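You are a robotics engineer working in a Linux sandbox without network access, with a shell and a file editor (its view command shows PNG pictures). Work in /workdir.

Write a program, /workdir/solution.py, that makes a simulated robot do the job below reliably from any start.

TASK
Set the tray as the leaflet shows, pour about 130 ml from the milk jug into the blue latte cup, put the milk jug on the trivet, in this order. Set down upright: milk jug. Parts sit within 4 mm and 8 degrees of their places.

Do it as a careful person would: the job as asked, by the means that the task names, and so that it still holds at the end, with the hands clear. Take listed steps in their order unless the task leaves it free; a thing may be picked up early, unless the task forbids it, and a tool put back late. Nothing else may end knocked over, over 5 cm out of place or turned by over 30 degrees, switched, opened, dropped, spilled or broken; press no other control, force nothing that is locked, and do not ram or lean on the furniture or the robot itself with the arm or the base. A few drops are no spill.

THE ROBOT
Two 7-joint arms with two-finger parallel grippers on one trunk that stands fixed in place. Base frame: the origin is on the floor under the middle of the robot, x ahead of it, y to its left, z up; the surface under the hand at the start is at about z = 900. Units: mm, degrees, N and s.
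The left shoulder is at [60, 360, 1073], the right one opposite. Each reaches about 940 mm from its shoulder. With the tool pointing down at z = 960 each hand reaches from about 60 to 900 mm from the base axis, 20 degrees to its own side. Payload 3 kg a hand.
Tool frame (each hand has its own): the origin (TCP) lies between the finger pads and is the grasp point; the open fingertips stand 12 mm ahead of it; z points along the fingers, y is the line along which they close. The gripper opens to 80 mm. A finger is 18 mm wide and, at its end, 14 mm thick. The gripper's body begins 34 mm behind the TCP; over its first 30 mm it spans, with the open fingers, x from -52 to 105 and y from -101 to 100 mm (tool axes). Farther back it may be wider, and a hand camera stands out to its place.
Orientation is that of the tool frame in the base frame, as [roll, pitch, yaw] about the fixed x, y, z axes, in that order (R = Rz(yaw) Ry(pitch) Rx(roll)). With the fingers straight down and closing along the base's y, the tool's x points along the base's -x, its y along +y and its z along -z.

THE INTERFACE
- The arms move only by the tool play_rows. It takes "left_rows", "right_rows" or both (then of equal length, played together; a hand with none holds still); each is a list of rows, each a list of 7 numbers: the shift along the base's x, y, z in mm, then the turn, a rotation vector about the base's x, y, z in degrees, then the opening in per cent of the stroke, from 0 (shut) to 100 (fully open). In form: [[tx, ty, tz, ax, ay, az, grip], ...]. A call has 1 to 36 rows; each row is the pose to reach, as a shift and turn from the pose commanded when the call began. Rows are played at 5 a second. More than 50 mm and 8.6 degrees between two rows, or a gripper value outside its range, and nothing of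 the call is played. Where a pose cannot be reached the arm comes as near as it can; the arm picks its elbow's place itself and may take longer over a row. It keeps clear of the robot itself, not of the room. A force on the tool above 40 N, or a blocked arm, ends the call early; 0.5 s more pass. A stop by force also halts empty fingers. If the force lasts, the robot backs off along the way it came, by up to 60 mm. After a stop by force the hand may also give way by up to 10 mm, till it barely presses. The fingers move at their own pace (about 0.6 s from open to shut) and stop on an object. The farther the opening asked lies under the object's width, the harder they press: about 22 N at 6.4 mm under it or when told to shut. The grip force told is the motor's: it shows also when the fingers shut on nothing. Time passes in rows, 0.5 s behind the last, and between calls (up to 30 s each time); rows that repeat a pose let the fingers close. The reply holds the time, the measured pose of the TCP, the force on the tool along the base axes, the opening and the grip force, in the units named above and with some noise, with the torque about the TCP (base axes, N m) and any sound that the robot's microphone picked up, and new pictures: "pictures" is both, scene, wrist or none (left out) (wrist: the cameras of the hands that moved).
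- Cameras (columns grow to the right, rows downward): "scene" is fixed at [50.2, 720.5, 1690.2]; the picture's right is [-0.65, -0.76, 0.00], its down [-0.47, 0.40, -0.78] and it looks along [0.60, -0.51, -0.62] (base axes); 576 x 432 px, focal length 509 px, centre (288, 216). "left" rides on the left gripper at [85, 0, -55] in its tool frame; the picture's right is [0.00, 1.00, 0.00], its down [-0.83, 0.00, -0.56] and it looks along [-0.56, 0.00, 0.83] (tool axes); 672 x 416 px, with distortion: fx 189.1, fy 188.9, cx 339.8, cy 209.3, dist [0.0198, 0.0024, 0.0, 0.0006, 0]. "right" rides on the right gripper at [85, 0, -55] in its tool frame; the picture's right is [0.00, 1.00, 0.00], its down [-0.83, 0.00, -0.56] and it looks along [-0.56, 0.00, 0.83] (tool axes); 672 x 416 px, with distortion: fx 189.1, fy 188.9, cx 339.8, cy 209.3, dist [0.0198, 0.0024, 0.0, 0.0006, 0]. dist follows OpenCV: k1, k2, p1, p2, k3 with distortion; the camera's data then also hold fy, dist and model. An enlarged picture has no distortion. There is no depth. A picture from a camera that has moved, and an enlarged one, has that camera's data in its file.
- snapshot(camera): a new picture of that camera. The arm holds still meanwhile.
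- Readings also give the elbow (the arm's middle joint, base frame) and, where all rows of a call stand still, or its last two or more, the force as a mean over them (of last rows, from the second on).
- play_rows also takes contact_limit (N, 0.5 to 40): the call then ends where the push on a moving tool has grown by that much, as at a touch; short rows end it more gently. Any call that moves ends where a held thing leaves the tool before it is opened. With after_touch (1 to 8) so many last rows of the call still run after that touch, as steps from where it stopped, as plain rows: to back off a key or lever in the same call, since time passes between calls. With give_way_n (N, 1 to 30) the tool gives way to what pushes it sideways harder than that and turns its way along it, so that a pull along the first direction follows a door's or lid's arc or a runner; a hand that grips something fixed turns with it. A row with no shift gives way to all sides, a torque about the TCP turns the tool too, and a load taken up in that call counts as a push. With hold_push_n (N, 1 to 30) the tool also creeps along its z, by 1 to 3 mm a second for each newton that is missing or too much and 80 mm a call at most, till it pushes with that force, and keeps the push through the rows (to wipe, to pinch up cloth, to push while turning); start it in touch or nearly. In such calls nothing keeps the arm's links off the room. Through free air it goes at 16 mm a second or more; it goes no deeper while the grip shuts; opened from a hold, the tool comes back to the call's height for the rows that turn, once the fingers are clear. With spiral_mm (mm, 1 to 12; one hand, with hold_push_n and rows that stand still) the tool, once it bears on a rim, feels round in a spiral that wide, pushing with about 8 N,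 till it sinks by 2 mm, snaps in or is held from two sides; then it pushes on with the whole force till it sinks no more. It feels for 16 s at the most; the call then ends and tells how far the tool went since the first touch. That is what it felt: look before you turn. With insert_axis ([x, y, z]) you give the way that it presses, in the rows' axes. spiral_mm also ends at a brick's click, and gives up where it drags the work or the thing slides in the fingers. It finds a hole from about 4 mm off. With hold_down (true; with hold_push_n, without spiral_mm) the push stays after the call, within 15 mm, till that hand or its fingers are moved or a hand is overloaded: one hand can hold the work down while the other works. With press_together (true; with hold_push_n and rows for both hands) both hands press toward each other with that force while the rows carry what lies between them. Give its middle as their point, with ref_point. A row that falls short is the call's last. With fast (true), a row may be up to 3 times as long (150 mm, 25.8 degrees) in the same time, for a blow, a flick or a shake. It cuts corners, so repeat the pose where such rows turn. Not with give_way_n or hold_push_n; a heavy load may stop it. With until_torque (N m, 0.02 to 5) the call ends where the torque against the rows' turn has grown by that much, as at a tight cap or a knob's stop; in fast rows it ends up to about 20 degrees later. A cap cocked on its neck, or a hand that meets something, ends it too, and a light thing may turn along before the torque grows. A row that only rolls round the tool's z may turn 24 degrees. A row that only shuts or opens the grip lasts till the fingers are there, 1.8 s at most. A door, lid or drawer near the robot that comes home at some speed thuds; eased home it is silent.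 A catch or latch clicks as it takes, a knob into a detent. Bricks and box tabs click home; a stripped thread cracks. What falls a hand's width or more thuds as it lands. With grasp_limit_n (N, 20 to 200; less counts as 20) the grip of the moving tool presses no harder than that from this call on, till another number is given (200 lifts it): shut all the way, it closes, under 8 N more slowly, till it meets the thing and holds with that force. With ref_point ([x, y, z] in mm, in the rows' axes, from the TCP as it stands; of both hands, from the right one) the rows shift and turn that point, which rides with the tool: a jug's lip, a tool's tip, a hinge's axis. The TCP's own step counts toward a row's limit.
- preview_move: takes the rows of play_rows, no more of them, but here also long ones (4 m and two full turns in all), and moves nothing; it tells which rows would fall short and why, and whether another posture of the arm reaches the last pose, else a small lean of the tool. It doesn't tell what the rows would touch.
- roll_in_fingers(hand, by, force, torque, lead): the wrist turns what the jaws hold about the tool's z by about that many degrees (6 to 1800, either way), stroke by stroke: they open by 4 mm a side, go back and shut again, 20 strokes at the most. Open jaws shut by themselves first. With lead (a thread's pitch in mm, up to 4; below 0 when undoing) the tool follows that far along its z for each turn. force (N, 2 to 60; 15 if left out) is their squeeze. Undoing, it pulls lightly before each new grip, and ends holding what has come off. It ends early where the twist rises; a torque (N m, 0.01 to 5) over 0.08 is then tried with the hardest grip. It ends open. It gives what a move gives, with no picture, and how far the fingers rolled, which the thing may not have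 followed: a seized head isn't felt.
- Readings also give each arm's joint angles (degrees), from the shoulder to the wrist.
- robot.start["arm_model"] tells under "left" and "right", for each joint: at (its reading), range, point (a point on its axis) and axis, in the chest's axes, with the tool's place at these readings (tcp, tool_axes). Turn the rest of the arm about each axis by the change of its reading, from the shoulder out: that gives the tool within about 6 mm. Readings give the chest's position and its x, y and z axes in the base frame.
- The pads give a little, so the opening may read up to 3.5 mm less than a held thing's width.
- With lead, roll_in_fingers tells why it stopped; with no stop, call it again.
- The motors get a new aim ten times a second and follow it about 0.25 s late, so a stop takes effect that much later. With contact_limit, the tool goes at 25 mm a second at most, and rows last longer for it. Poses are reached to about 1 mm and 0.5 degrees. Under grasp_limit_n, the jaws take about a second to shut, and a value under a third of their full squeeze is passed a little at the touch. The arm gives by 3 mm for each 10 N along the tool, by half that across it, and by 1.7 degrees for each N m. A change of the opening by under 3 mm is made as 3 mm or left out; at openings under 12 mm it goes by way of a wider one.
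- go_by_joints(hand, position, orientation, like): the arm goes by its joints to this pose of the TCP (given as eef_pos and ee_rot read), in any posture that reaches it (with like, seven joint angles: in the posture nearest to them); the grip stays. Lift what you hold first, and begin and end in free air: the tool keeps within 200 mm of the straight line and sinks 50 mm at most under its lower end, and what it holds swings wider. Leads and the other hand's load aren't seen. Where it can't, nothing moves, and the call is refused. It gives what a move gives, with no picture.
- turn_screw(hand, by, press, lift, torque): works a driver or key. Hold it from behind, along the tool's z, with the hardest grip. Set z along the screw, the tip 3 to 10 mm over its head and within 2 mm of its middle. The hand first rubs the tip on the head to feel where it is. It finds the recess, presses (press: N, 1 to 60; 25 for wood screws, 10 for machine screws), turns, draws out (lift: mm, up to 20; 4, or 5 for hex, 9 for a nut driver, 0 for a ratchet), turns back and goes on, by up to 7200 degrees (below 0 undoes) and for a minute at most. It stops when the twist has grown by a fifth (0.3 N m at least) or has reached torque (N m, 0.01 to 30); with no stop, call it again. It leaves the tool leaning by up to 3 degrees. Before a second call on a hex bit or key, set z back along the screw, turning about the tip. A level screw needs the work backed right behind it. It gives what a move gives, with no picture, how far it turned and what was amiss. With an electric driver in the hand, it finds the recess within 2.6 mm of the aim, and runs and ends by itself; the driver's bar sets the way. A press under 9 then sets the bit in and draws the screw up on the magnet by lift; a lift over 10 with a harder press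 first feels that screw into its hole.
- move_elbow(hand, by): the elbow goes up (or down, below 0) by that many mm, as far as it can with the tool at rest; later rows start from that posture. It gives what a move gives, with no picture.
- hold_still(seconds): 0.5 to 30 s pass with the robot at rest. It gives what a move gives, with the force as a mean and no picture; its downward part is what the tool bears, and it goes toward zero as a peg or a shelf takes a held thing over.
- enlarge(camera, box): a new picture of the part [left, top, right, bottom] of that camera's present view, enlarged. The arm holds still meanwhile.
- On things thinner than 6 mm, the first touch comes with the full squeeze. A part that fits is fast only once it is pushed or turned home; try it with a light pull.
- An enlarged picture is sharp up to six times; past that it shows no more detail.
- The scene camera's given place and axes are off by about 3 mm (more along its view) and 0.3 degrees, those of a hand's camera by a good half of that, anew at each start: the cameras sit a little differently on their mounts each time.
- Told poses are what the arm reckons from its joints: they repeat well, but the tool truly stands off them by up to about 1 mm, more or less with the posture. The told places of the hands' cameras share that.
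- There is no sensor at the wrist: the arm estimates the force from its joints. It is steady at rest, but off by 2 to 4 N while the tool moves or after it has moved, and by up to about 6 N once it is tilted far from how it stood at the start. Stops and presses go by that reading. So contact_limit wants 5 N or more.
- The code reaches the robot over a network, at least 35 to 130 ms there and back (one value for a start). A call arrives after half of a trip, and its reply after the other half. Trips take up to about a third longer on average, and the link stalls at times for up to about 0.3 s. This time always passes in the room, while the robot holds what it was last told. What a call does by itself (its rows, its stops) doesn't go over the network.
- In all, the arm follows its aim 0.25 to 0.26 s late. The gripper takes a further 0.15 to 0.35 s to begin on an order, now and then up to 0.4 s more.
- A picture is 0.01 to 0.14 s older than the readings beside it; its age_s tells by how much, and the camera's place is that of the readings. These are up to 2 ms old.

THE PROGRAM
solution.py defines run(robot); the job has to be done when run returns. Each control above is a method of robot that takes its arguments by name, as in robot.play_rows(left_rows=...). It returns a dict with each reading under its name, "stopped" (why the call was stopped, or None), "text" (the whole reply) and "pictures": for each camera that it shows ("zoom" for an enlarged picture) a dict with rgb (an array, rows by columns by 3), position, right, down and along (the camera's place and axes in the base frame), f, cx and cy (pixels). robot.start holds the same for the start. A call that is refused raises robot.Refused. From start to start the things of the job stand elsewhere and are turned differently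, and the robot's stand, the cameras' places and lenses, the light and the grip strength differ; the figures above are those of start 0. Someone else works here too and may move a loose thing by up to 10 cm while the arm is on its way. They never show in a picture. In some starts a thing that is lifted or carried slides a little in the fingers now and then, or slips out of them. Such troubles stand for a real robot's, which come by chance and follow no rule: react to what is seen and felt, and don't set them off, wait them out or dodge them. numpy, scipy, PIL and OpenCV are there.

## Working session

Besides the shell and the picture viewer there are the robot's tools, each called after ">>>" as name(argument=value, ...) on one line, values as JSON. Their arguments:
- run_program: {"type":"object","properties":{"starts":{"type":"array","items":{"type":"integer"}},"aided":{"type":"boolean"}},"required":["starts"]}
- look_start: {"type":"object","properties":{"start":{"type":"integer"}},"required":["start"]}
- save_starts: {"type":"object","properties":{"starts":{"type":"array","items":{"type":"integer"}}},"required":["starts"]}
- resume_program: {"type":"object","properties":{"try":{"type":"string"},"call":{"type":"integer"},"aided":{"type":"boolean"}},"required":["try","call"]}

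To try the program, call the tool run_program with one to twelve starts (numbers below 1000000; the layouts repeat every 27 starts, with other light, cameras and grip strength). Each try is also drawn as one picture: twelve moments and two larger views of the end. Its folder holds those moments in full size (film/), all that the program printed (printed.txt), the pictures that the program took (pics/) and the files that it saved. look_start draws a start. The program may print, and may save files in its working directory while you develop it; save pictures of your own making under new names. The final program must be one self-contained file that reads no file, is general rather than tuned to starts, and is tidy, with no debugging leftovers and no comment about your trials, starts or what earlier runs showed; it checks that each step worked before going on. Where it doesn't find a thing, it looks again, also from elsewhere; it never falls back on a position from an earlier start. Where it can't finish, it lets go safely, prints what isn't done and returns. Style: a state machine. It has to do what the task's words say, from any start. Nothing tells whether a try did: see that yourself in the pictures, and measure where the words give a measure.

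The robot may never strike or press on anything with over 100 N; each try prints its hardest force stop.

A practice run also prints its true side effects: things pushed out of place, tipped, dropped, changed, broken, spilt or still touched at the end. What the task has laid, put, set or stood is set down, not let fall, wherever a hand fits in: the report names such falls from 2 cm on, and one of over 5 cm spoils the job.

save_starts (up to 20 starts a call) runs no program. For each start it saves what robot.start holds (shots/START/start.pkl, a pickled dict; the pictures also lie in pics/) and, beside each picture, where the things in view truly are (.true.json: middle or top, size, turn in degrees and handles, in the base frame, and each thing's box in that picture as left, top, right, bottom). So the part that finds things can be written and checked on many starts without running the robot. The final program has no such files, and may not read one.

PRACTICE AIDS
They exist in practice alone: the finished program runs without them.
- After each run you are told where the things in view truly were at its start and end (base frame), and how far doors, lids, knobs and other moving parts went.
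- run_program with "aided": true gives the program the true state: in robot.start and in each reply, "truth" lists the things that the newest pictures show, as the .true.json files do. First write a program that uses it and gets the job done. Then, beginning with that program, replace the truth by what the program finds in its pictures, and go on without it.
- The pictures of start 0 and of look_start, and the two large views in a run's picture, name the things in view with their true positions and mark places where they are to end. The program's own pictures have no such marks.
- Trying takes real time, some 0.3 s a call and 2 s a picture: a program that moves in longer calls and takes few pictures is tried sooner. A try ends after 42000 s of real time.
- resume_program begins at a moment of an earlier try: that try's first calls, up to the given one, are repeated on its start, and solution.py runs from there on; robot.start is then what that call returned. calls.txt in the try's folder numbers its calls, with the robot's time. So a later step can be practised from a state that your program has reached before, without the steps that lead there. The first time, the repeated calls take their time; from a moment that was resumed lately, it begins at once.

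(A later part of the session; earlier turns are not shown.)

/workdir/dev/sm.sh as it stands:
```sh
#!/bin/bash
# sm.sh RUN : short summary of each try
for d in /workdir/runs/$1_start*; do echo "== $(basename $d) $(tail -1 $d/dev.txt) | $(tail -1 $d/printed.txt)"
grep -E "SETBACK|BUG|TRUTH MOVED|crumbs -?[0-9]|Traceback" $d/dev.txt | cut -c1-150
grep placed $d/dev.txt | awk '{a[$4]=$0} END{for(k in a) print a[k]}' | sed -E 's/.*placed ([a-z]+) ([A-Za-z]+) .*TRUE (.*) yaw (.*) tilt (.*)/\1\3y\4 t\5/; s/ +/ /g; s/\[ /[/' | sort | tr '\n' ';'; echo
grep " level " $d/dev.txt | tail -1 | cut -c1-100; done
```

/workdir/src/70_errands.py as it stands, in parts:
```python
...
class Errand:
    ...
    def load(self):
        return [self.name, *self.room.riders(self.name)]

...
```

```bash
cd /workdir; bash dev/sm.sh 030
```

```text
== 030_start34 495  737.6 end cpu 238 | Done, with 128 ml of milk.
 86  136.9 SETBACK the latte saucer doesn't sit right 
 98  156.8   TRUTH MOVED saucer [593.0, 141.0, 924.0] [592.0, 142.0, 921.0] yaw -91.0 -91.0 tilt 0
128  200.7 SETBACK the latte saucer doesn't sit right 
300  458.2   crumbs -70.0474553277218
305  471.4   TRUTH MOVED trivet [847.0, -198.0, 904.0] [821.0, -284.0, 904.0] yaw 39.0 42.0 tilt 0
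306  471.4 SETBACK the trivet is not where it was 
318  486.2   crumbs -21.836769393104863
327  508.6   TRUTH MOVED trivet [821.0, -284.0, 904.0] [779.0, -267.0, 904.0] yaw 42.0 42.0 tilt 0
426  627.1 SETBACK only 119 ml are in the cup 
biscuit[0. 1. 0.5]y0.0 t0;blue[-0.4 -2.1 -0.5]y0.0 t0;cup[-1.5 -2. 0. ]y-1.0 t0;green[-0.4 -0.8 0. ]y0.0 t0;jug[-0.5 -1.1 0. ]y0.0 t0;lump[0. 1. 0.5]y-2.0 t0;saucer[-1. -0.6 -0.5]y0.0 t0;spoon[-0.9 0.6 0. ]y-1.0 t0;
448  654.8   #221 level 45.85 clear 0.461 milk 128.1 tilt 0.1 true tilt 1 o 2.7
== 030_start35 367  513.7 end cpu 173 | Done, with 131 ml of milk.
biscuit[0. 0. 0.5]y0.0 t0;blue[0. 1. -0.5]y0.0 t0;cup[-0.5 -1.6 0. ]y2.0 t0;green[0. 1. 0.]y0.0 t0;jug[4.6 2.8 0. ]y0.0 t0;lump[0. 1. 0.5]y-1.0 t0;saucer[1. -1. -0.5]y0.0 t0;spoon[0. -1. 0.]y3.0 t0;
320  434.9   #158 level 46.49 clear 0.361 milk 130.8 tilt 0.2 true tilt 3 o 2.7
== 030_start36 447  622.9 end cpu 205 | Done, with 131 ml of milk.
167  229.9 SETBACK the right arm was stopped: stopped in row 5 (right hand): the held thing left the tool; the commanded pose is now the measured one 
209  279.1 SETBACK the sugar lump doesn't sit right 
295  404.0   crumbs -107.08084618160842
300  418.5   TRUTH MOVED trivet [836.0, -227.0, 904.0] [820.0, -285.0, 911.0] yaw -105.0 -103.0 tilt 8
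301  418.5 SETBACK the trivet is not where it was 
413  565.4   TRUTH MOVED trivet [821.0, -285.0, 906.0] [822.0, -275.0, 907.0] yaw -103.0 -100.0 tilt 1
414  566.4   TRUTH MOVED trivet [822.0, -275.0, 907.0] [824.0, -271.0, 906.0] yaw -100.0 -100.0 tilt 1
415  567.7   TRUTH MOVED trivet [824.0, -271.0, 906.0] [826.0, -275.0, 905.0] yaw -100.0 -108.0 tilt 1
417  567.7   TRUTH MOVED trivet [825.0, -275.0, 905.0] [824.0, -276.0, 908.0] yaw -108.0 -112.0 tilt 0
418  573.4   TRUTH MOVED jug [818.0, -268.0, 967.0] [807.0, -273.0, 965.0] yaw 123.0 157.0 tilt 2
418  573.4   TRUTH MOVED trivet [824.0, -276.0, 908.0] [821.0, -282.0, 906.0] yaw -112.0 -77.0 tilt 2
419  580.0   TRUTH MOVED jug [807.0, -273.0, 965.0] [796.0, -271.0, 964.0] yaw 157.0 160.0 tilt 2
419  580.0   TRUTH MOVED trivet [821.0, -282.0, 906.0] [813.0, -281.0, 906.0] yaw -77.0 -74.0 tilt 2
biscuit[-0.1 -2. 0.5]y0.0 t0;blue[0.9 -1.4 -0.5]y0.0 t0;cup[-1.5 0.2 0. ]y0.0 t0;green[0.8 -0.5 0. ]y0.0 t0;jug[-6.5 -6.1 -1. ]y0.0 t2;lump[0. 0. 0.5]y0.0 t0;saucer[-0.1 0.1 -0.5]y0.0 t0;spoon[0.3 -2.3 0. ]y2.0 t0;
401  537.6   #198 level 46.37 clear 0.299 milk 130.7 tilt 0.7 true tilt 1 o 2.8
== 030_start43 395  590.0 end cpu 178 | Done, with 129 ml of milk.
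236  364.9   crumbs -80.56216207786552
245  387.2   TRUTH MOVED trivet [911.0, -14.0, 905.0] [884.0, 26.0, 904.0] yaw -151.0 -150.0 tilt 0
biscuit[1. 0. 0.5]y0.0 t0;blue[0. 1. -0.5]y0.0 t0;cup[-0.5 -0.3 0. ]y1.0 t0;green[0. 0. 0.]y0.0 t0;jug[-1.4 -1.2 0. ]y0.0 t0;lump[0. -1. 0.5]y-0.0 t0;saucer[-1. 0. -0.5]y0.0 t0;spoon[2. -1. 0.]y2.0 t0;
348  507.6   #169 level 46.24 clear 0.360 milk 129.4 tilt 0.1 true tilt 0 o 2.9
== 030_start44 520  764.2 end cpu 210 | Done, with 131 ml of milk.
 63   93.0 SETBACK the right arm was stopped: stopped in row 6 (right hand): the held thing left the tool; the commanded pose is now the measured one 
 88  126.2 SETBACK the right arm was stopped: stopped in row 5 (right hand): the held thing left the tool; the commanded pose is now the measured one 
104  150.0   TRUTH MOVED saucer [665.0, -59.0, 920.0] [669.0, -119.0, 920.0] yaw -74.0 -71.0 tilt 0
105  150.0 SETBACK the latte saucer is not where it was 
125  178.4 SETBACK the right arm was stopped: stopped in row 6 (right hand): the held thing left the tool; the commanded pose is now the measured one 
148  212.4 SETBACK the left arm was stopped: stopped in row 5 (left hand): the held thing left the tool; the commanded pose is now the measured one 
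221  321.9 SETBACK the right arm fell short 
224  335.2 SETBACK the right arm has no way out 
biscuit[1. -2. 0.5]y0.0 t0;blue[-1. -1. -0.5]y0.0 t0;cup[-0.5 -0.1 0. ]y-3.0 t0;green[-1. 0. 0.]y0.0 t0;jug[0.8 0.7 0. ]y0.0 t0;lump[1. -1. 0.5]y25.0 t90;saucer[-1. 2. -0.5]y0.0 t0;spoon[-2. 1. 0.]y-2.0 t0;
474  681.6   #207 level 46.64 clear 0.350 milk 130.6 tilt 0.2 true tilt 1 o 2.9
== 030_start45 403  570.1 end cpu 183 | Done, with 128 ml of milk.
235  336.4   crumbs -127.5788813930255
245  358.9   TRUTH MOVED trivet [857.0, -70.0, 904.0] [859.0, -25.0, 904.0] yaw 69.0 69.0 tilt 0
246  360.0   TRUTH MOVED trivet [859.0, -25.0, 904.0] [856.0, -27.0, 904.0] yaw 69.0 69.0 tilt 0
293  431.9   TRUTH MOVED jug [707.0, 135.0, 955.0] [710.0, 135.0, 955.0] yaw -178.0 -177.0 tilt 0
335  470.1 SETBACK only 118 ml are in the cup 
biscuit[-1. -1. 0.5]y0.0 t0;blue[1.3 -0.3 -0.5]y0.0 t0;cup[-1.5 -1.6 0. ]y0.0 t0;green[1.3 1.3 0. ]y0.0 t0;jug[0.5 -0.1 0. ]y0.0 t0;lump[0. -0. 0.5]y0.0 t90;saucer[-1. 0.8 -0.5]y0.0 t0;spoon[-0.8 -0.8 0. ]y2.0 t0;
357  494.3   #172 level 45.88 clear 0.412 milk 127.7 tilt 0.3 true tilt 1 o 2.7
== 030_start46 562  913.0 end cpu 260 | Not done: the biscuit dish is not in its place; the almond biscuit is not in its place; the latte spoon is not in its place
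 68  102.8   TRUTH MOVED tray [495.0, 112.0, 908.0] [413.0, 381.0, 908.0] yaw -87.0 -83.0 tilt 1
 68  102.8   TRUTH MOVED lump [603.0, -413.0, 912.0] [612.0, -421.0, 908.0] yaw -146.0 -140.0 tilt 90
 71  104.2 SETBACK the serving board is not where it was 
171  250.2 SETBACK the right arm has no way out 
179  276.9 SETBACK there is no way to take the biscuit dish 
189  296.1 SETBACK there is no way to take the biscuit dish 
199  314.9 SETBACK there is no way to take the biscuit dish 
209  333.9 SETBACK there is no way to take the biscuit dish 
219  352.7 SETBACK there is no way to take the biscuit dish 
229  371.4 SETBACK there is no way to take the biscuit dish 
239  390.2 SETBACK there is no way to take the biscuit dish 
265  434.7 SETBACK the sugar lump is not where it was 
267  436.6 SETBACK the sugar lump is not where it was 
292  476.1 SETBACK there is no way to take the latte spoon 
302  493.9 SETBACK there is no way to take the latte spoon 
314  512.1 SETBACK there is no way to take the latte spoon 
326  532.1 SETBACK there is no way to take the latte spoon 
340  553.8 SETBACK there is no way to take the latte spoon 
354  573.1 SETBACK there is no way to take the latte spoon 
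374  608.3 SETBACK there is no way to take the latte spoon 
388  628.1 SETBACK there is no way to take the latte spoon 
421  688.1   crumbs -80.36074456975147
431  710.5   TRUTH MOVED trivet [760.0, -155.0, 904.0] [753.0, -109.0, 904.0] yaw -36.0 -36.0 tilt 0
449  742.8 SETBACK go_by_joints was refused: it found no way there; nothing moved 
blue[0.1 0.4 -0.5]y0.0 t1;cup[-1.4 -0.6 0. ]y2.0 t1;jug[-0.3 2.5 0. ]y0.0 t0;lump[0.9 -1.1 0.5]y0.0 t89;saucer[0.5 0.5 -0.5]y0.0 t1;
521  834.3   #267 level 47.09 clear 0.359 milk 134.5 tilt 0.3 true tilt 1 o 2.9
== 030_start52 473  679.1 end cpu 208 | Done, with 121 ml of milk.
 57   81.6   TRUTH MOVED saucer [635.0, -87.0, 920.0] [613.0, -140.0, 920.0] yaw 157.0 156.0 tilt 0
 58   81.6 SETBACK the latte saucer is not where it was 
 59   85.2   TRUTH MOVED saucer [613.0, -140.0, 920.0] [603.0, -166.0, 920.0] yaw 156.0 155.0 tilt 0
 78  111.8 SETBACK the right arm was stopped: stopped in row 19 (right hand): the held thing left the tool; the commanded pose is now the measured one
101  142.6 SETBACK the right arm was stopped: stopped in row 5 (right hand): the held thing left the tool; the commanded pose is now the measured one 
162  237.1   TRUTH MOVED blue [514.0, -214.0, 920.0] [508.0, -216.0, 919.0] yaw 166.0 175.0 tilt 0
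324  468.0   crumbs -120.37319437582842
334  490.1   TRUTH MOVED trivet [852.0, -70.0, 904.0] [860.0, -20.0, 904.0] yaw 113.0 112.0 tilt 0
biscuit[0. 0. 0.5]y0.0 t0;blue[-1. 1. -0.5]y0.0 t0;cup[0.5 -0.6 0. ]y2.0 t0;green[-1. 1. 0.]y0.0 t0;jug[-1.4 -0.2 0. ]y0.0 t0;lump[2. 1. 0.5]y2.0 t90;saucer[1. 1. -0.5]y0.0 t0;spoon[-2. 1. 0.]y-1.0 t0;
427  602.8   #203 level 44.92 clear 0.387 milk 120.8 tilt 0.3 true tilt 1 o 2.9
```

```bash
cd /workdir; sed -n 1,200p runs/030_start46/dev.txt | awk '$1>=45 && $1<=180' | cut -c1-170 | head -70; cat dev/tr.py
```

```text
 48   41.1   #41 spot lump True 0.71* 0.61! 0.59! 0.49! | 0.71* 0.27! 0.28! err [ 1.2  0.1 -1.3] tilt 30.9/29 yaw -0.4 cpu 8.1
 54   75.2   #45 spot trivet True 0.69* 0.02! | 0.65* err [ 1.1 -0.  -1.4] tilt 0.3/0 cpu 1.2
 54   75.2 approach saucer right o 80.0 q [ -2  -8   3 100   0  89   1]
 58   84.4   #46 track saucer r True 0.76/0.48/0.76/0.48 moved 1.0 err [ 0.  -0.2  0.2] tilt 0.1/0 
 60   86.5   #47 track saucer r True 0.70/0.38/0.69/0.36 moved 0.5 err [-0.3 -0.3  0.6] tilt 0.2/0 
 62   88.3   #48 track saucer r True 0.65/0.33/0.66/0.33 moved 0.5 err [ 0.  -0.1  0.4] tilt 0.2/0 
 62   88.3 take saucer right o 20.3 q [  0  20   7 109  21  67 -44]
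 67   97.7   #49 track saucer r True 0.76/0.33/0.77/0.34 moved 1.3 err [ 1.7 -3.1  2.8] tilt 28.2/28 held o=0.9
 67   97.7 carry saucer right o 0.9 q [ -6  23  10 102  32  86 -47]
 68  102.8   TRUTH MOVED tray [495.0, 112.0, 908.0] [413.0, 381.0, 908.0] yaw -87.0 -83.0 tilt 1
 68  102.8   TRUTH MOVED lump [603.0, -413.0, 912.0] [612.0, -421.0, 908.0] yaw -146.0 -140.0 tilt 90
 68  102.8 set_down saucer right o 2.3 q [ 17  22  25 109  58  45 -19]
 71  104.2   #51 track tray lr False 0.10/-0.09/0.13/-0.07 moved 0.0 err [  81.7 -267.9   -0.9] tilt 0.1/1 yaw -4.2 
 71  104.2 SETBACK the serving board is not where it was 
 71  104.2 recover saucer right o 2.3 q [ 17  22  26 109  58  46 -19]
 73  104.2   #53 track saucer lr False 0.12/-0.13/0.13/-0.11 moved 0.0 err [27.1 29.7 19.8] tilt 22.5/47 held o=2.3
 76  113.6 search saucer right o 24.4 q [ 17  22  26 110  58  46 -19]
 80  119.8   #55 spot tray False 0.19! |  cpu 1.6
 84  127.3   #57 spot tray False 0.00! 0.00! 0.00! |  cpu 4.7
 90  136.6   #61 spot tray True 0.72* 0.27! 0.26! 0.18! | 0.71* err [ 0.5  0.9 -0.2] tilt 1.0/1 yaw -0.1 cpu 6.6
 94  150.7   #63 spot saucer False 0.19! 0.04! 0.00! |  cpu 1.0
102  157.5   #69 spot saucer False 0.28! 0.25! 0.23! 0.23! | 0.18! 0.17!  cpu 2.9
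116  165.5   #81 spot saucer False 0.30! 0.26! 0.19! 0.18! | 0.25! 0.20!  cpu 4.8
126  178.2   #89 spot saucer False 0.24! 0.21! 0.20! 0.18! |  cpu 3.1
138  187.9   #99 spot saucer True 0.75* 0.26! 0.25! 0.23! | 0.73* err [ 0.8  0.6 -0.4] tilt 0.4/0 cpu 4.0
138  187.9 approach saucer right o 24.4 q [ 12  -6  36  97   3  88 -42]
142  200.8   #100 track saucer r True 0.73/0.45/0.73/0.45 moved 1.0 err [0.1 0.4 0.3] tilt 0.5/0 
144  203.2   #101 track saucer r True 0.70/0.37/0.70/0.38 moved 1.1 err [-0.6  0.1  1.1] tilt 0.4/0 
147  205.8   #102 track saucer r True 0.68/0.36/0.69/0.36 moved 0.1 err [-0.5  0.1  1.1] tilt 0.3/0 
147  205.8 take saucer right o 20.3 q [ 25  20  40 118 -53  49  16]
152  215.7   #103 track saucer r True 0.71/0.29/0.70/0.28 moved 3.3 err [-0.9 -0.3  1.7] tilt 26.0/26 held o=0.3
152  215.7 carry saucer right o 0.3 q [ 32  17  35 119 -71  56  28]
153  221.5 set_down saucer right o 0.3 q [ 45  49  38  77 -90  39  -7]
156  223.9   #105 track tray lr True 0.65/0.13/0.65/0.13 moved 1.3 err [-0.3 -0.1 -0.6] tilt 0.9/1 yaw -0.2 
158  223.9   #107 track saucer lr True 0.76/0.39/0.77/0.40 moved 2.5 err [0.4 1.  0.7] tilt 20.3/21 held o=0.3
165  241.2 check saucer right o 24.1 q [ 39  52  48  77 -68  52 -27]
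167  241.2   #109 track tray lr True 0.69/0.15/0.69/0.15 moved 0.2 err [-0.1 -0.  -0.6] tilt 1.0/1 yaw -0.2 
169  241.2   #111 track saucer lr True 0.75/0.45/0.75/0.45 moved 0.8 err [-0.2  0.2  0.7] tilt 1.3/1 
169  241.2   placed saucer True [0.5 0.9 0.  1.3] TRUE [ 0.5  0.5 -0.5] yaw 0.0 tilt 1
171  250.2 SETBACK the right arm has no way out 
171  250.2 recover green
171  250.2 search green
179  276.9 SETBACK there is no way to take the biscuit dish 
179  276.9 recover green
179  276.9 search green
# tr.py RUN from to [thing]
import pickle,sys,numpy as np
T=pickle.load(open(f'/workdir/runs/{sys.argv[1]}/trace.pkl','rb'))
for t in T:
    if int(sys.argv[2])<=t['n']<=int(sys.argv[3]) and t['name']!='enlarge':
        a=t['args']; h='left' if 'left_rows' in a or a.get('hand')=='left' else 'right'; s=t['state']; r=a.get(h+'_rows')
        th=[f"{k[:12]} {v}" for k,v in t['T'].items() if len(sys.argv)>4 and k.endswith(sys.argv[4])]
        print(t['n'],'%.1f'%s['time_s'],h[0],(f"x{r[1]} g{r[0][6]*.8:.0f}" if r else t['name']),'T' if 'contact_limit' in a else '',s[h+'_eef_pos'],'F',s[h+'_contact_force'],'o',s[h+'_opening'],'gf',s[h+'_grip_force'],*(['q',np.round(s[h+'_joint angles']).astype(int)] if len(sys.argv)<5 else th),t['text'][-150:])
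```

View /workdir/runs/030_start46/film.png

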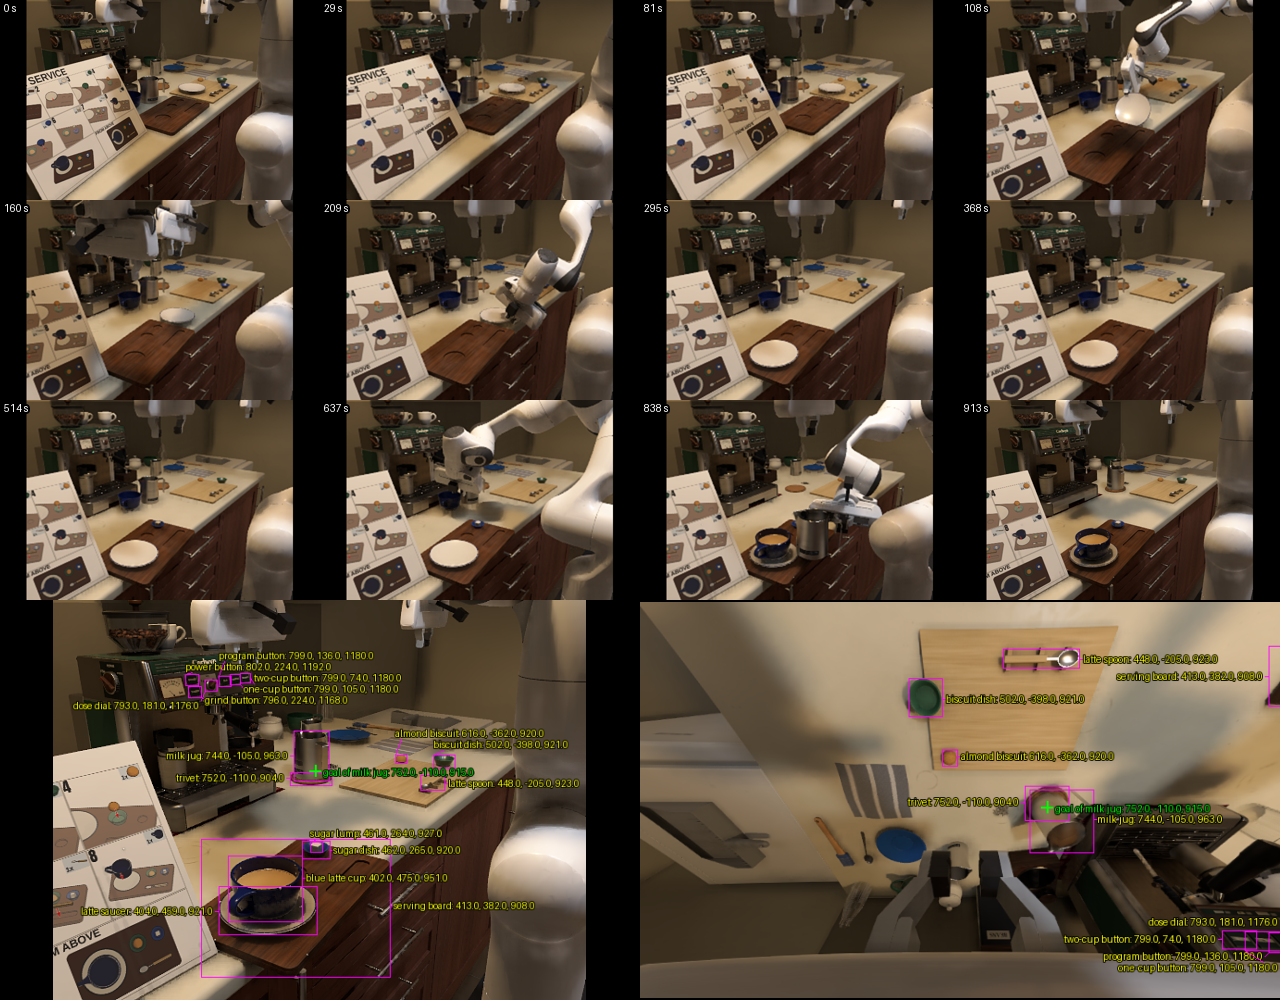

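```bash
cd /workdir; python3 dev/tr.py 030_start46 62 76 saucer | cut -c1-220; ls runs/030_start46/film; python3 - <<'P'
import pickle
T=pickle.load(open('/workdir/runs/030_start46/trace.pkl','rb'))
for t in T[65:74]: print(t['n'],t['name'],t['T']['serving board'],t['T']['latte saucer'],t['state']['right_eef_pos'],t['state']['right_ee_rot'])
P
grep -n -A3 "^68\|^ *68" runs/030_start46/calls.txt | cut -c1-1500 | head -8
```

```text
63 89.8 r x1 g20  [616.9, -232.2, 954.3] F [3.1, -1.6, 0.0] o 20.3 gf 0.1 latte saucer ([568.0, -173.0, 920.0], -90.0, 0) 
64 91.3 r x2 g20 T [611.7, -225.3, 936.1] F [2.1, -1.9, -0.6] o 20.3 gf 0.1 latte saucer ([568.0, -173.0, 920.0], -90.0, 0) 
65 93.1 r x5 g0  [612.2, -224.8, 937.6] F [2.8, -0.3, 2.7] o 7.5 gf 29.6 latte saucer ([568.0, -173.0, 921.0], -89.0, 1) 
66 97.7 r x20 g0  [603.3, -216.0, 989.5] F [3.8, -0.1, -1.8] o 0.9 gf 29.1 latte saucer ([564.0, -170.0, 944.0], -92.0, 28) 
68 102.8 r x18 g0  [509.5, 138.2, 1002.3] F [3.9, -0.5, -1.7] o 2.3 gf 29.1 latte saucer ([462.0, 166.0, 946.0], -80.0, 48) 
69 104.2 l x3 g80  [436.3, 385.9, 1275.3] F [-0.8, 3.0, -0.9] o 80.0 gf 0.1 latte saucer ([462.0, 166.0, 946.0], -79.0, 47) 
74 110.7 r x2 g14  [509.2, 138.4, 1002.7] F [2.7, 0.3, -0.3] o 14.2 gf 0.6 latte saucer ([462.0, 164.0, 943.0], -80.0, 45) 
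75 112.2 r x2 g19  [509.2, 138.4, 1002.7] F [2.8, 0.3, -0.3] o 19.4 gf 0.3 latte saucer ([462.0, 163.0, 941.0], -80.0, 44) 
76 113.6 r x2 g24  [509.2, 138.3, 1002.6] F [2.8, 0.3, -0.3] o 24.4 gf 0.0 latte saucer ([462.0, 162.0, 940.0], -80.0, 43) 
00_0s.png
01_29s.png
02_81s.png
03_108s.png
04_160s.png
05_209s.png
06_295s.png
07_368s.png
08_514s.png
09_637s.png
10_838s.png
11_913s.png
66 play_rows ([495.0, 112.0, 908.0], -87.0, 0) ([564.0, -170.0, 944.0], -92.0, 28) [603.3, -216.0, 989.5] [134.8, 0.1, -140.1]
67 enlarge ([495.0, 112.0, 908.0], -87.0, 0) ([564.0, -170.0, 944.0], -92.0, 28) [603.3, -216.0, 989.5] [134.8, 0.1, -140.1]
68 play_rows ([413.0, 381.0, 908.0], -83.0, 1) ([462.0, 166.0, 946.0], -80.0, 48) [509.5, 138.2, 1002.3] [129.3, -0.5, -162.2]
69 play_rows ([413.0, 381.0, 908.0], -83.0, 1) ([462.0, 166.0, 946.0], -79.0, 47) [509.4, 138.2, 1002.6] [129.1, -0.5, -162.2]
70 enlarge ([413.0, 381.0, 908.0], -83.0, 1) ([462.0, 166.0, 946.0], -79.0, 47) [509.4, 138.2, 1002.6] [129.1, -0.5, -162.2]
71 enlarge ([413.0, 381.0, 908.0], -83.0, 1) ([462.0, 166.0, 946.0], -79.0, 47) [509.4, 138.2, 1002.6] [129.1, -0.5, -162.2]
72 enlarge ([413.0, 382.0, 908.0], -83.0, 1) ([462.0, 166.0, 946.0], -79.0, 47) [509.4, 138.2, 1002.6] [129.1, -0.5, -162.2]
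73 enlarge ([413.0, 382.0, 908.0], -83.0, 1) ([462.0, 166.0, 946.0], -79.0, 47) [509.4, 138.2, 1002.6] [129.1, -0.5, -162.2]
74 play_rows ([413.0, 382.0, 908.0], -83.0, 1) ([462.0, 164.0, 943.0], -80.0, 45) [509.2, 138.4, 1002.7] [129.1, -0.5, -162.2]
68:68 102.8 s play_rows
69-69 104.2 s play_rows
70-70 104.3 s enlarge
71-71 104.5 s enlarge
```

```bash
cd /workdir; cat > dev/sa.py <<'P'
# saucer carries: grip force, pinch depth, tilt after lift and after carry
import pickle,sys,glob,re,numpy as np
from scipy.spatial.transform import Rotation as R
for pre in sys.argv[1:]:
  for d in sorted(glob.glob(f'/workdir/runs/{pre}*')):
    try: T=pickle.load(open(d+'/trace.pkl','rb')); L=open(d+'/dev.txt').read().split('\n')
    except Exception: continue
    for l in L:
        m=re.match(r' *(\d+) +\S+ take saucer (\w+)',l)
        if not m: continue
        n=int(m[1]); h=m[2]; out=[]; k=n; started=False
        for t in T[n:n+30]:
            a=t['args']
            if t['name']!='play_rows' or h+'_rows' not in a: continue
            s=t['state']; g=a[h+'_rows'][0][6]
            if g==0:
                c,y,tl=t['T']['latte saucer']; M=R.from_euler('xyz',s[h+'_ee_rot'],degrees=True).as_matrix(); v=(np.array(c)-s[h+'_eef_pos'])@M
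                tt=np.degrees(np.arccos(-M[2,2]))
                if not started: out.append('gf%.0f'%s[h+'_grip_force'])
                started=True
                out.append(f"x{a[h+'_rows'][1]}:d{np.linalg.norm(v):.0f},s{tl+tt-73:.0f},o{s[h+'_opening']}"+('!LEFT' if 'left the' in t['text'] else ''))
                if len(out)>4: break
            elif started: break
        print(d[-11:].replace('_start',' '),n,h[0],*out)
P
python3 dev/sa.py 026 027 030
```

```text
026 27 58 r gf31 x5:d70,s-46,o7.4 x20:d75,s-0,o1.0 x22:d76,s-0,o1.0 x3:d76,s-1,o1.0
026 28 61 r gf34 x5:d73,s-45,o4.6 x20:d83,s-44,o0.0!LEFT
026 28 85 r gf34 x5:d70,s-45,o6.5 x20:d75,s-1,o0.6 x20:d75,s0,o0.6 x3:d75,s-1,o0.6
026 29 75 r gf26 x5:d70,s-45,o8.4 x20:d75,s0,o1.2 x17:d75,s0,o1.2 x3:d75,s-1,o1.2
026 30 62 r gf35 x5:d70,s-46,o6.8 x20:d74,s-1,o0.4 x16:d75,s-1,o0.4 x3:d75,s-1,o0.4
026 31 58 r gf39 x5:d70,s-45,o6.8 x20:d74,s-1,o0.7 x21:d74,s-1,o0.7 x3:d74,s-1,o0.7
026 33 61 r gf29 x5:d70,s-46,o7.4 x20:d75,s-0,o1.2 x22:d76,s0,o1.2 x3:d75,s-1,o1.2
027 29 60 r gf25 x5:d71,s-46,o6.7 x20:d76,s-1,o0.7 x22:d76,s-1,o0.7 x3:d76,s-1,o1.0
027 30 60 r gf35 x5:d70,s-46,o6.8 x20:d80,s3,o0.4 x18:d80,s12,o0.4 x1:d80,s10,o0.4
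027 30 116 r gf35 x5:d71,s-45,o6.0 x19:d76,s-2,o0.4 x3:d77,s-2,o0.4 x3:d76,s-2,o0.4
027 32 59 l gf36 x5:d69,s-45,o8.7 x20:d75,s0,o1.2 x19:d75,s0,o1.2 x3:d74,s-1,o1.2
027 33 61 r gf29 x5:d70,s-47,o7.8 x20:d75,s-0,o1.2 x22:d75,s1,o1.2 x3:d75,s-0,o1.2
027 33 98 r gf29 x5:d72,s-45,o6.2 x20:d78,s2,o0.8 x2:d78,s2,o0.8 x3:d78,s-1,o1.2
027 34 59 r gf37 x5:d69,s-45,o7.7 x20:d75,s-2,o0.7 x18:d75,s-1,o0.7 x3:d75,s-1,o0.7
027 34 95 l gf37 x5:d73,s-45,o5.4 x20:d77,s1,o0.9 x6:d77,s1,o0.9 x3:d78,s-1,o0.9
027 35 63 r gf26 x5:d70,s-46,o7.6 x20:d75,s1,o1.1 x21:d75,s-0,o1.1 x3:d76,s-1,o1.1
027 36 59 r gf42 x5:d73,s-46,o6.5 x20:d77,s0,o1.0 x20:d78,s0,o1.0 x3:d77,s-2,o1.0
027 37 69 r gf33 x5:d70,s-46,o7.5 x20:d76,s-1,o0.9 x16:d75,s0,o0.9 x3:d76,s-1,o0.9
030 34 58 r gf37 x5:d70,s-45,o7.7 x20:d76,s-0,o1.0 x21:d75,s-0,o1.0 x3:d75,s-1,o1.0
030 34 95 l gf37 x5:d73,s-45,o4.9 x20:d78,s1,o0.7 x6:d78,s2,o0.7 x2:d77,s1,o0.7
030 34 136 r gf37 x5:d70,s-44,o5.8 x20:d74,s-2,o0.3 x2:d76,s-2,o0.3 x3:d75,s-2,o0.3
030 35 59 r gf26 x5:d69,s-46,o8.4 x20:d74,s-1,o0.8 x21:d74,s-1,o0.8 x3:d74,s-1,o0.8
030 36 61 r gf42 x5:d70,s-45,o8.0 x20:d75,s0,o1.0 x19:d75,s1,o1.0 x3:d74,s-1,o1.0
030 43 62 l gf26 x5:d71,s-45,o6.1 x19:d76,s0,o0.6 x25:d76,s0,o0.6 x3:d76,s-1,o0.6
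030 44 58 r gf27 x5:d69,s-45,o8.3 x20:d85,s-41,o0.0!LEFT
030 44 83 r gf27 x5:d69,s-46,o7.8 x20:d80,s-43,o0.0!LEFT
030 44 120 r gf28 x5:d70,s-46,o8.2 x20:d89,s-42,o0.0!LEFT
030 44 144 l gf27 x5:d70,s-47,o8.2 x20:d81,s-44,o0.0!LEFT
030 44 167 r gf27 x5:d71,s-46,o7.4 x20:d76,s-1,o1.0 x21:d77,s0,o1.0 x3:d76,s-1,o1.0
030 45 60 r gf34 x5:d69,s-46,o8.5 x20:d74,s-1,o1.0 x19:d74,s-1,o1.0 x3:d74,s-1,o1.0
030 46 62 r gf30 x5:d70,s-45,o7.5 x20:d76,s0,o0.9 x18:d79,s26,o2.3
030 46 147 r gf29 x5:d71,s-46,o5.8 x20:d75,s-2,o0.3 x22:d76,s-1,o0.3 x3:d76,s-2,o0.3
030 52 73 r gf34 x5:d71,s-45,o6.3 x19:d99,s-28,o0.0!LEFT
030 52 97 r gf34 x5:d70,s-45,o7.9 x20:d87,s-43,o0.0!LEFT x6:d111,s-43,o0.0
030 52 158 r gf34 x5:d71,s-45,o7.3 x20:d76,s1,o0.9 x32:d76,s2,o1.1 x3:d77,s-2,o1.1
```

```bash
cd /workdir; grep -h "TRUTH MOVED tray" runs/0*/dev.txt | cut -c1-120; python3 dev/sl.py 030 | cut -c1-200; cat dev/sl.py; for s in 34 45 52 35; do echo; grep " level " runs/030_start$s/dev.txt | awk '{printf "%s/%s/%s ",$2,$9,$11}' | cut -c1-900; done
```

```text
121  181.9   TRUTH MOVED tray [485.0, 225.0, 908.0] [487.0, 228.0, 908.0] yaw -92.0 -92.0 tilt 0
103  185.4   TRUTH MOVED tray [605.0, 110.0, 908.0] [608.0, 110.0, 908.0] yaw -90.0 -91.0 tilt 0
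 68  102.8   TRUTH MOVED tray [495.0, 112.0, 908.0] [413.0, 381.0, 908.0] yaw -87.0 -83.0 tilt 1
030 34 r -7.5, 1.0 z36 t24 F-0 | -1.4,-0.3 z24 t6 F-1 | -3.4,-0.3 z24 t5 F-2 | -3.4,-0.3 z24 t5 F-2 | -3.4,-0.3 z24 t5 F-2 | -3.4,-0.3 z24 t5 F-0
030 34 l -13.6, 1.8 z38 t26 F 1 | -6.0, 0.7 z25 t5 F 1 | -6.5, 0.7 z25 t7 F 0 | -6.5, 0.7 z25 t7 F 0 | -6.5, 0.7 z25 t7 F 0 | -6.5, 0.7 z25 t7 F 0
030 34 r -7.4, 0.8 z38 t23 F-1 | -2.1, 0.8 z24 t6 F-1 | -0.9, 0.8 z21 t0 F-2 | -0.9, 0.8 z21 t0 F-1 | -0.9, 0.8 z21 t0 F-2 | -0.9, 0.8 z21 t0 F-1
030 35 r -5.1, 1.4 z35 t24 F-0 |  1.2, 0.0 z24 t5 F-4 | -2.1,-0.5 z23 t4 F 0 | -0.5, 1.3 z21 t0 F 0 | -0.5, 1.3 z21 t0 F 0 | -0.5, 1.3 z21 t0 F-1
030 36 r -7.7, 0.3 z36 t24 F 6 | -0.6, 0.8 z24 t5 F 3 | -0.3,-0.1 z23 t2 F 3 | -0.9, 0.3 z21 t0 F 3 | -0.9, 0.3 z21 t0 F 3 | -0.9, 0.3 z21 t0 F 5
030 43 l -4.0,-1.0 z35 t24 F 0 |  0.8,-0.7 z24 t5 F-1 |  0.7,-0.4 z22 t1 F-1 |  0.9,-0.4 z21 t0 F-1 |  0.9,-0.4 z21 t0 F-1 |  0.9,-0.4 z21 t0 F 1
030 44 r -5.9,-0.1 z35 t24 F-1 |  1.5, 0.8 z23 t3 F-5 |  2.1, 0.8 z21 t0 F-2 |  2.1, 0.8 z21 t0 F-2 |  2.1, 0.8 z21 t0 F-2 |  2.1, 0.8 z21 t0 F 1
030 45 r -6.4,-1.1 z36 t24 F 0 |  0.9, 0.5 z24 t5 F-1 |  1.8, 0.5 z22 t1 F 1 |  1.0, 0.8 z21 t0 F 1 |  1.0, 0.8 z21 t0 F 1 |  1.0, 0.8 z21 t0 F 2
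030 46 r -7.1, 0.0 z38 t23 F 2 | -0.8, 0.8 z24 t4 F 2 | -0.1,-0.6 z22 t1 F 0 | -0.1,-0.6 z21 t1 F 0 | -0.1,-0.6 z21 t1 F 0 | -0.1,-0.6 z21 t1 F 1
030 52 r -3.8,-0.8 z35 t24 F 1 |  0.8,-0.9 z24 t6 F 0 |  1.5,-0.9 z23 t3 F 1 |  1.0,-1.0 z21 t0 F 1 |  1.0,-1.0 z21 t0 F 1 |  1.1,-0.9 z21 t0 F 2
# sl.py RUNprefix.. : the saucer's true place (forward, aside; from the hand's view) while it is lowered
import pickle,sys,glob,re,os,numpy as np
from scipy.spatial.transform import Rotation
for d in sorted(sum([glob.glob(f'/workdir/runs/{p}*') for p in sys.argv[1:]],[])):
    if not os.path.exists(d+'/trace.pkl'): continue
    T={t['n']:t for t in pickle.load(open(d+'/trace.pkl','rb'))}
    for m in re.finditer(r'^ *(\d+) +[\d.]+ check saucer (\w+)',open(d+'/dev.txt').read(),re.M):
        n,h=int(m[1]),m[2]; out=[]
        for k in range(n-7,n+1):
            t=T[k]
            if t['name']!='play_rows': continue
            R=Rotation.from_euler('xyz',t['state'][h+'_ee_rot'],degrees=True).as_matrix(); f=R[:,2]*(1,1,0); f/=np.linalg.norm(f); s=np.cross((0,0,1),f)
            c,y,_=t['T']['serving board']; g=np.array(c)-78*np.array([np.cos(np.radians(y)),np.sin(np.radians(y)),0]); p,_,tl=t['T']['latte saucer']; e=np.array(p)-g
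            fw=e@f-(np.cos(np.radians(tl))*-30+30+10.5*np.sin(np.radians(tl)))
            out.append('%4.1f,%4.1f z%d t%d F%2.0f'%(fw,e@s,p[2]-900,tl,np.array(t['state'][h+'_contact_force'])@f))
        print(d[14:17],d[23:],h[0],' | '.join(out[-6:]))

584.2/0.0/3.4 597.6/0.0/33.8 599.4/-0.1/36.1 600.5/-0.0/37.7 601.6/-0.6/39.4 602.7/-4.6/41.1 603.8/0.6/42.8 604.9/0.8/44.9 606.0/0.7/46.6 607.1/0.7/48.5 608.2/8.9/50.2 609.3/9.3/51.8 610.5/12.1/53.7 611.6/18.1/55.3 612.7/29.2/57.0 613.8/41.6/58.2 615.0/58.0/59.7 616.1/70.8/61.1 617.2/83.3/61.8 618.6/97.2/63.5 619.8/109.4/64.5 620.9/116.9/65.4 627.1/119.0/0.1 631.5/117.5/1.6 640.4/117.6/55.2 642.2/117.4/57.1 643.3/117.6/59.3 644.4/118.0/60.7 645.5/117.6/62.6 646.6/125.4/64.1 647.9/128.9/66.4 654.8/128.1/0.1 

433.2/0.0/3.7 446.7/-0.2/34.1 448.5/-0.4/35.7 449.5/-0.4/37.8 450.6/-0.5/39.2 451.6/-0.3/41.4 452.6/3.4/42.9 453.7/2.5/44.8 454.7/1.2/46.6 455.8/10.3/48.2 456.8/19.0/50.1 457.8/30.8/51.7 458.9/43.7/52.8 459.9/60.2/54.4 460.9/71.1/55.3 462.0/87.0/56.3 463.0/99.8/57.7 464.1/112.6/58.3 470.1/118.0/0.1 473.8/117.2/0.8 481.8/117.5/48.1 483.5/117.5/50.2 484.6/117.6/52.3 485.6/116.9/54.0 486.7/123.7/55.3 487.8/126.7/57.3 488.8/128.8/58.9 494.3/127.7/0.3 

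566.2/0.0/3.8 579.4/-8.4/33.6 581.1/0.1/35.9 582.1/0.1/37.4 583.1/-0.1/39.6 584.1/-0.2/41.0 585.1/-0.0/43.0 586.2/0.5/44.8 587.2/0.1/46.5 588.2/11.3/48.4 589.4/20.1/50.4 590.4/31.2/51.3 591.4/41.3/53.0 592.5/54.2/54.3 593.5/71.1/55.6 594.5/86.8/56.3 595.5/97.6/57.8 596.5/106.7/58.3 597.6/123.0/59.4 602.8/120.8/0.3 

396.2/0.0/2.8 409.4/-0.2/33.9 411.2/0.8/35.6 412.2/-0.1/37.6 413.2/0.5/39.3 414.3/0.7/41.3 415.3/0.4/42.9 416.4/0.4/44.8 417.4/0.5/46.5 418.4/-15.5/48.3 419.5/1.9/49.9 420.5/21.9/52.2 421.5/30.3/53.7 422.6/49.2/54.7 423.7/64.5/55.7 424.8/75.6/57.2 425.8/89.9/58.2 426.8/100.6/59.1 427.9/107.5/60.0 428.9/117.9/60.9 434.9/130.8/0.2 
```

```bash
cd /workdir; grep -E "lump" runs/030_start44/dev.txt | tail -12 | cut -c1-170; awk '$1>=196 && $1<=232' runs/030_start44/dev.txt | cut -c1-150; python3 dev/tr.py 030_start44 212 226 | cut -c1-200
```

```text
305  454.9 take lump right o 30.1 q [  2   3  22 137  -2  40  -2]
311  461.6   #130 track lump r True 0.81/0.27/0.80/0.27 moved 0.6 err [ 0.5  0.5 -0.8] tilt 0.7/0 yaw -27.8 held o=15.5
311  461.6 carry lump right o 15.5 q [  3   1  22 137  -1  42  -2]
312  465.1 set_down lump right o 15.5 q [ 24  39  19  79 -14  64  45]
315  465.1   #133 track lump r True 0.80/0.27/0.81/0.27 moved 1.3 err [ 2.1  0.7 -0.9] tilt 0.1/1 yaw -23.7 held o=15.5
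320  475.1 check lump right o 25.4 q [ 24  38  19  78 -13  66  45]
322  475.1   #135 track lump r True 0.85/0.57/0.86/0.58 moved 0.9 err [0.2 0.3 0. ] tilt 2.8/0 yaw -26.0 
322  475.1   placed lump True [1.3 0.  0.3 2.8] TRUE [ 1.  -1.   0.5] yaw 26.0 tilt 90
394  579.2   #172 track lump lr True 0.79/0.51/0.79/0.51 moved 0.3 err [0.6 0.1 0.2] tilt 1.5/0 yaw -24.6 
398  579.2   placed lump True [1.2 0.1 1.5 1.5] TRUE [ 1.  -1.   0.5] yaw 26.0 tilt 90
504  724.4   #225 track lump lr True 0.79/0.51/0.79/0.51 moved 0.2 err [ 1.1 -0.7  0.1] tilt 1.7/0 yaw -23.9 
514  745.9   placed lump True [1.3 0.  1.2 1.7] TRUE [ 1.  -1.   0.5] yaw 25.0 tilt 90
196  288.2   #93 track green r True 0.61/0.33/0.63/0.35 moved 3.3 err [ 1.8 -0.4 -1. ] tilt 2.0/0 
198  290.0   #94 track green r True 0.58/0.30/0.59/0.31 moved 0.7 err [ 1.5 -0.5 -0.4] tilt 1.5/0 
198  290.0 take green right o 71.8 q [-10  37  22  86 -15  60  38]
204  296.9   #95 track green r True 0.54/0.23/0.55/0.24 moved 0.6 err [ 0.5 -0.6 -0.3] tilt 1.2/1 held o=55.8
204  296.9 carry green right o 55.8 q [-10  36  22  85 -15  61  37]
205  302.1 set_down green right o 55.8 q [ 26  57  32  53 -26  77  12]
206  302.1   #96 track tray r True 0.76/0.23/0.77/0.24 moved 1.1 err [ 0.3  0.5 -0.6] tilt 0.1/0 yaw -0.3 
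207  302.1   #97 track green r True 0.55/0.24/0.58/0.27 moved 1.6 err [0.1 0.4 0.7] tilt 0.6/1 held o=55.8
210  308.0   stopped: stopped in row 2 (right hand): the force on the tool changed by as much as was asked; the commanded pose now lies on the row's l
214  311.0   #99 track tray lr True 0.73/0.25/0.74/0.25 moved 0.4 err [ 0.1  0.7 -0.7] tilt 0.1/0 yaw -0.3 
216  311.0   #101 track green lr True 0.57/0.26/0.59/0.27 moved 1.9 err [ 0.  -0.  -0.2] tilt 4.6/4 held o=55.7
221  321.9 SETBACK the right arm fell short 
221  321.9 recover green right o 65.6 q [ 35  69  29  25 -28  94   8]
221  321.9 search green right o 65.6 q [ 35  69  29  25 -28  94   8]
224  335.2 approach green left o 24.0 q [ -6 -15 -15 104  11  88 -21]
224  335.2 SETBACK the right arm has no way out 
224  335.2 recover green left o 24.0 q [ -6 -15 -15 104  11  88 -21]
224  335.2 search green left o 24.0 q [ -6 -15 -15 104  11  88 -21]
227  351.0 approach green left o 24.0 q [-13   2 -27  85  16  96 -39]
231  360.1   #102 track green l True 0.65/0.37/0.65/0.37 moved 0.2 err [-0.1  0.4 -0.6] tilt 0.5/0 
212 311.0 l x6 g24  [516.3, 346.6, 1289.2] F [-1.3, 0.9, -1.0] o 24.0 gf 0.0 q [ -4 -22   0 112  14  84  -5] 
217 317.0 r x2 g0  [636.8, 163.5, 945.6] F [-1.0, 0.0, -0.1] o 55.7 gf 26.1 q [ 30  64  31  41 -28  85  11] 
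218 317.8 r x1 g0  [636.5, 163.6, 944.5] F [-1.5, -0.4, -0.3] o 55.7 gf 26.2 q [ 31  65  31  38 -28  87  10] 
219 318.8 r x2 g0 T [636.6, 163.8, 935.8] F [-2.3, -0.4, 2.9] o 55.7 gf 26.7 q [ 30  65  31  40 -28  85  11] 
220 320.4 r x3 g66  [636.5, 163.6, 934.4] F [-1.2, -0.5, 0.2] o 65.6 gf 0.1 q [ 30  65  31  40 -28  85  11] 
221 321.9 r x4 g66  [637.2, 164.2, 970.0] F [-0.9, -1.4, 1.4] o 65.6 gf 0.0 q [ 35  69  29  25 -28  94   8] 
222 328.5 l x30 g24  [516.1, 506.5, 1289.4] F [0.3, -0.2, -0.9] o 24.0 gf 0.1 q [ -9 -15 -12 104  12  89 -22] 
223 329.5 l go_by_joints  [516.2, 506.8, 1289.3] F [0.6, 0.8, -0.9] o 24.0 gf 0.0 q [ -6 -15 -15 104  11  88 -21] 
224 335.2 r x30 g66  [635.7, 36.2, 1208.8] F [-1.3, -0.6, 0.5] o 65.6 gf 0.0 q [ 28  48  25  25 -20 113  -1] 
225 342.9 l x30 g24  [516.3, 666.8, 1289.1] F [-0.8, -0.8, -0.8] o 24.0 gf 0.0 q [-13   2 -27  85  16  96 -39] 
226 344.4 l go_by_joints  [516.2, 666.8, 1289.2] F [-0.7, -0.8, -0.8] o 24.0 gf 0.0 q [-13   2 -27  85  16  96 -39] 
```

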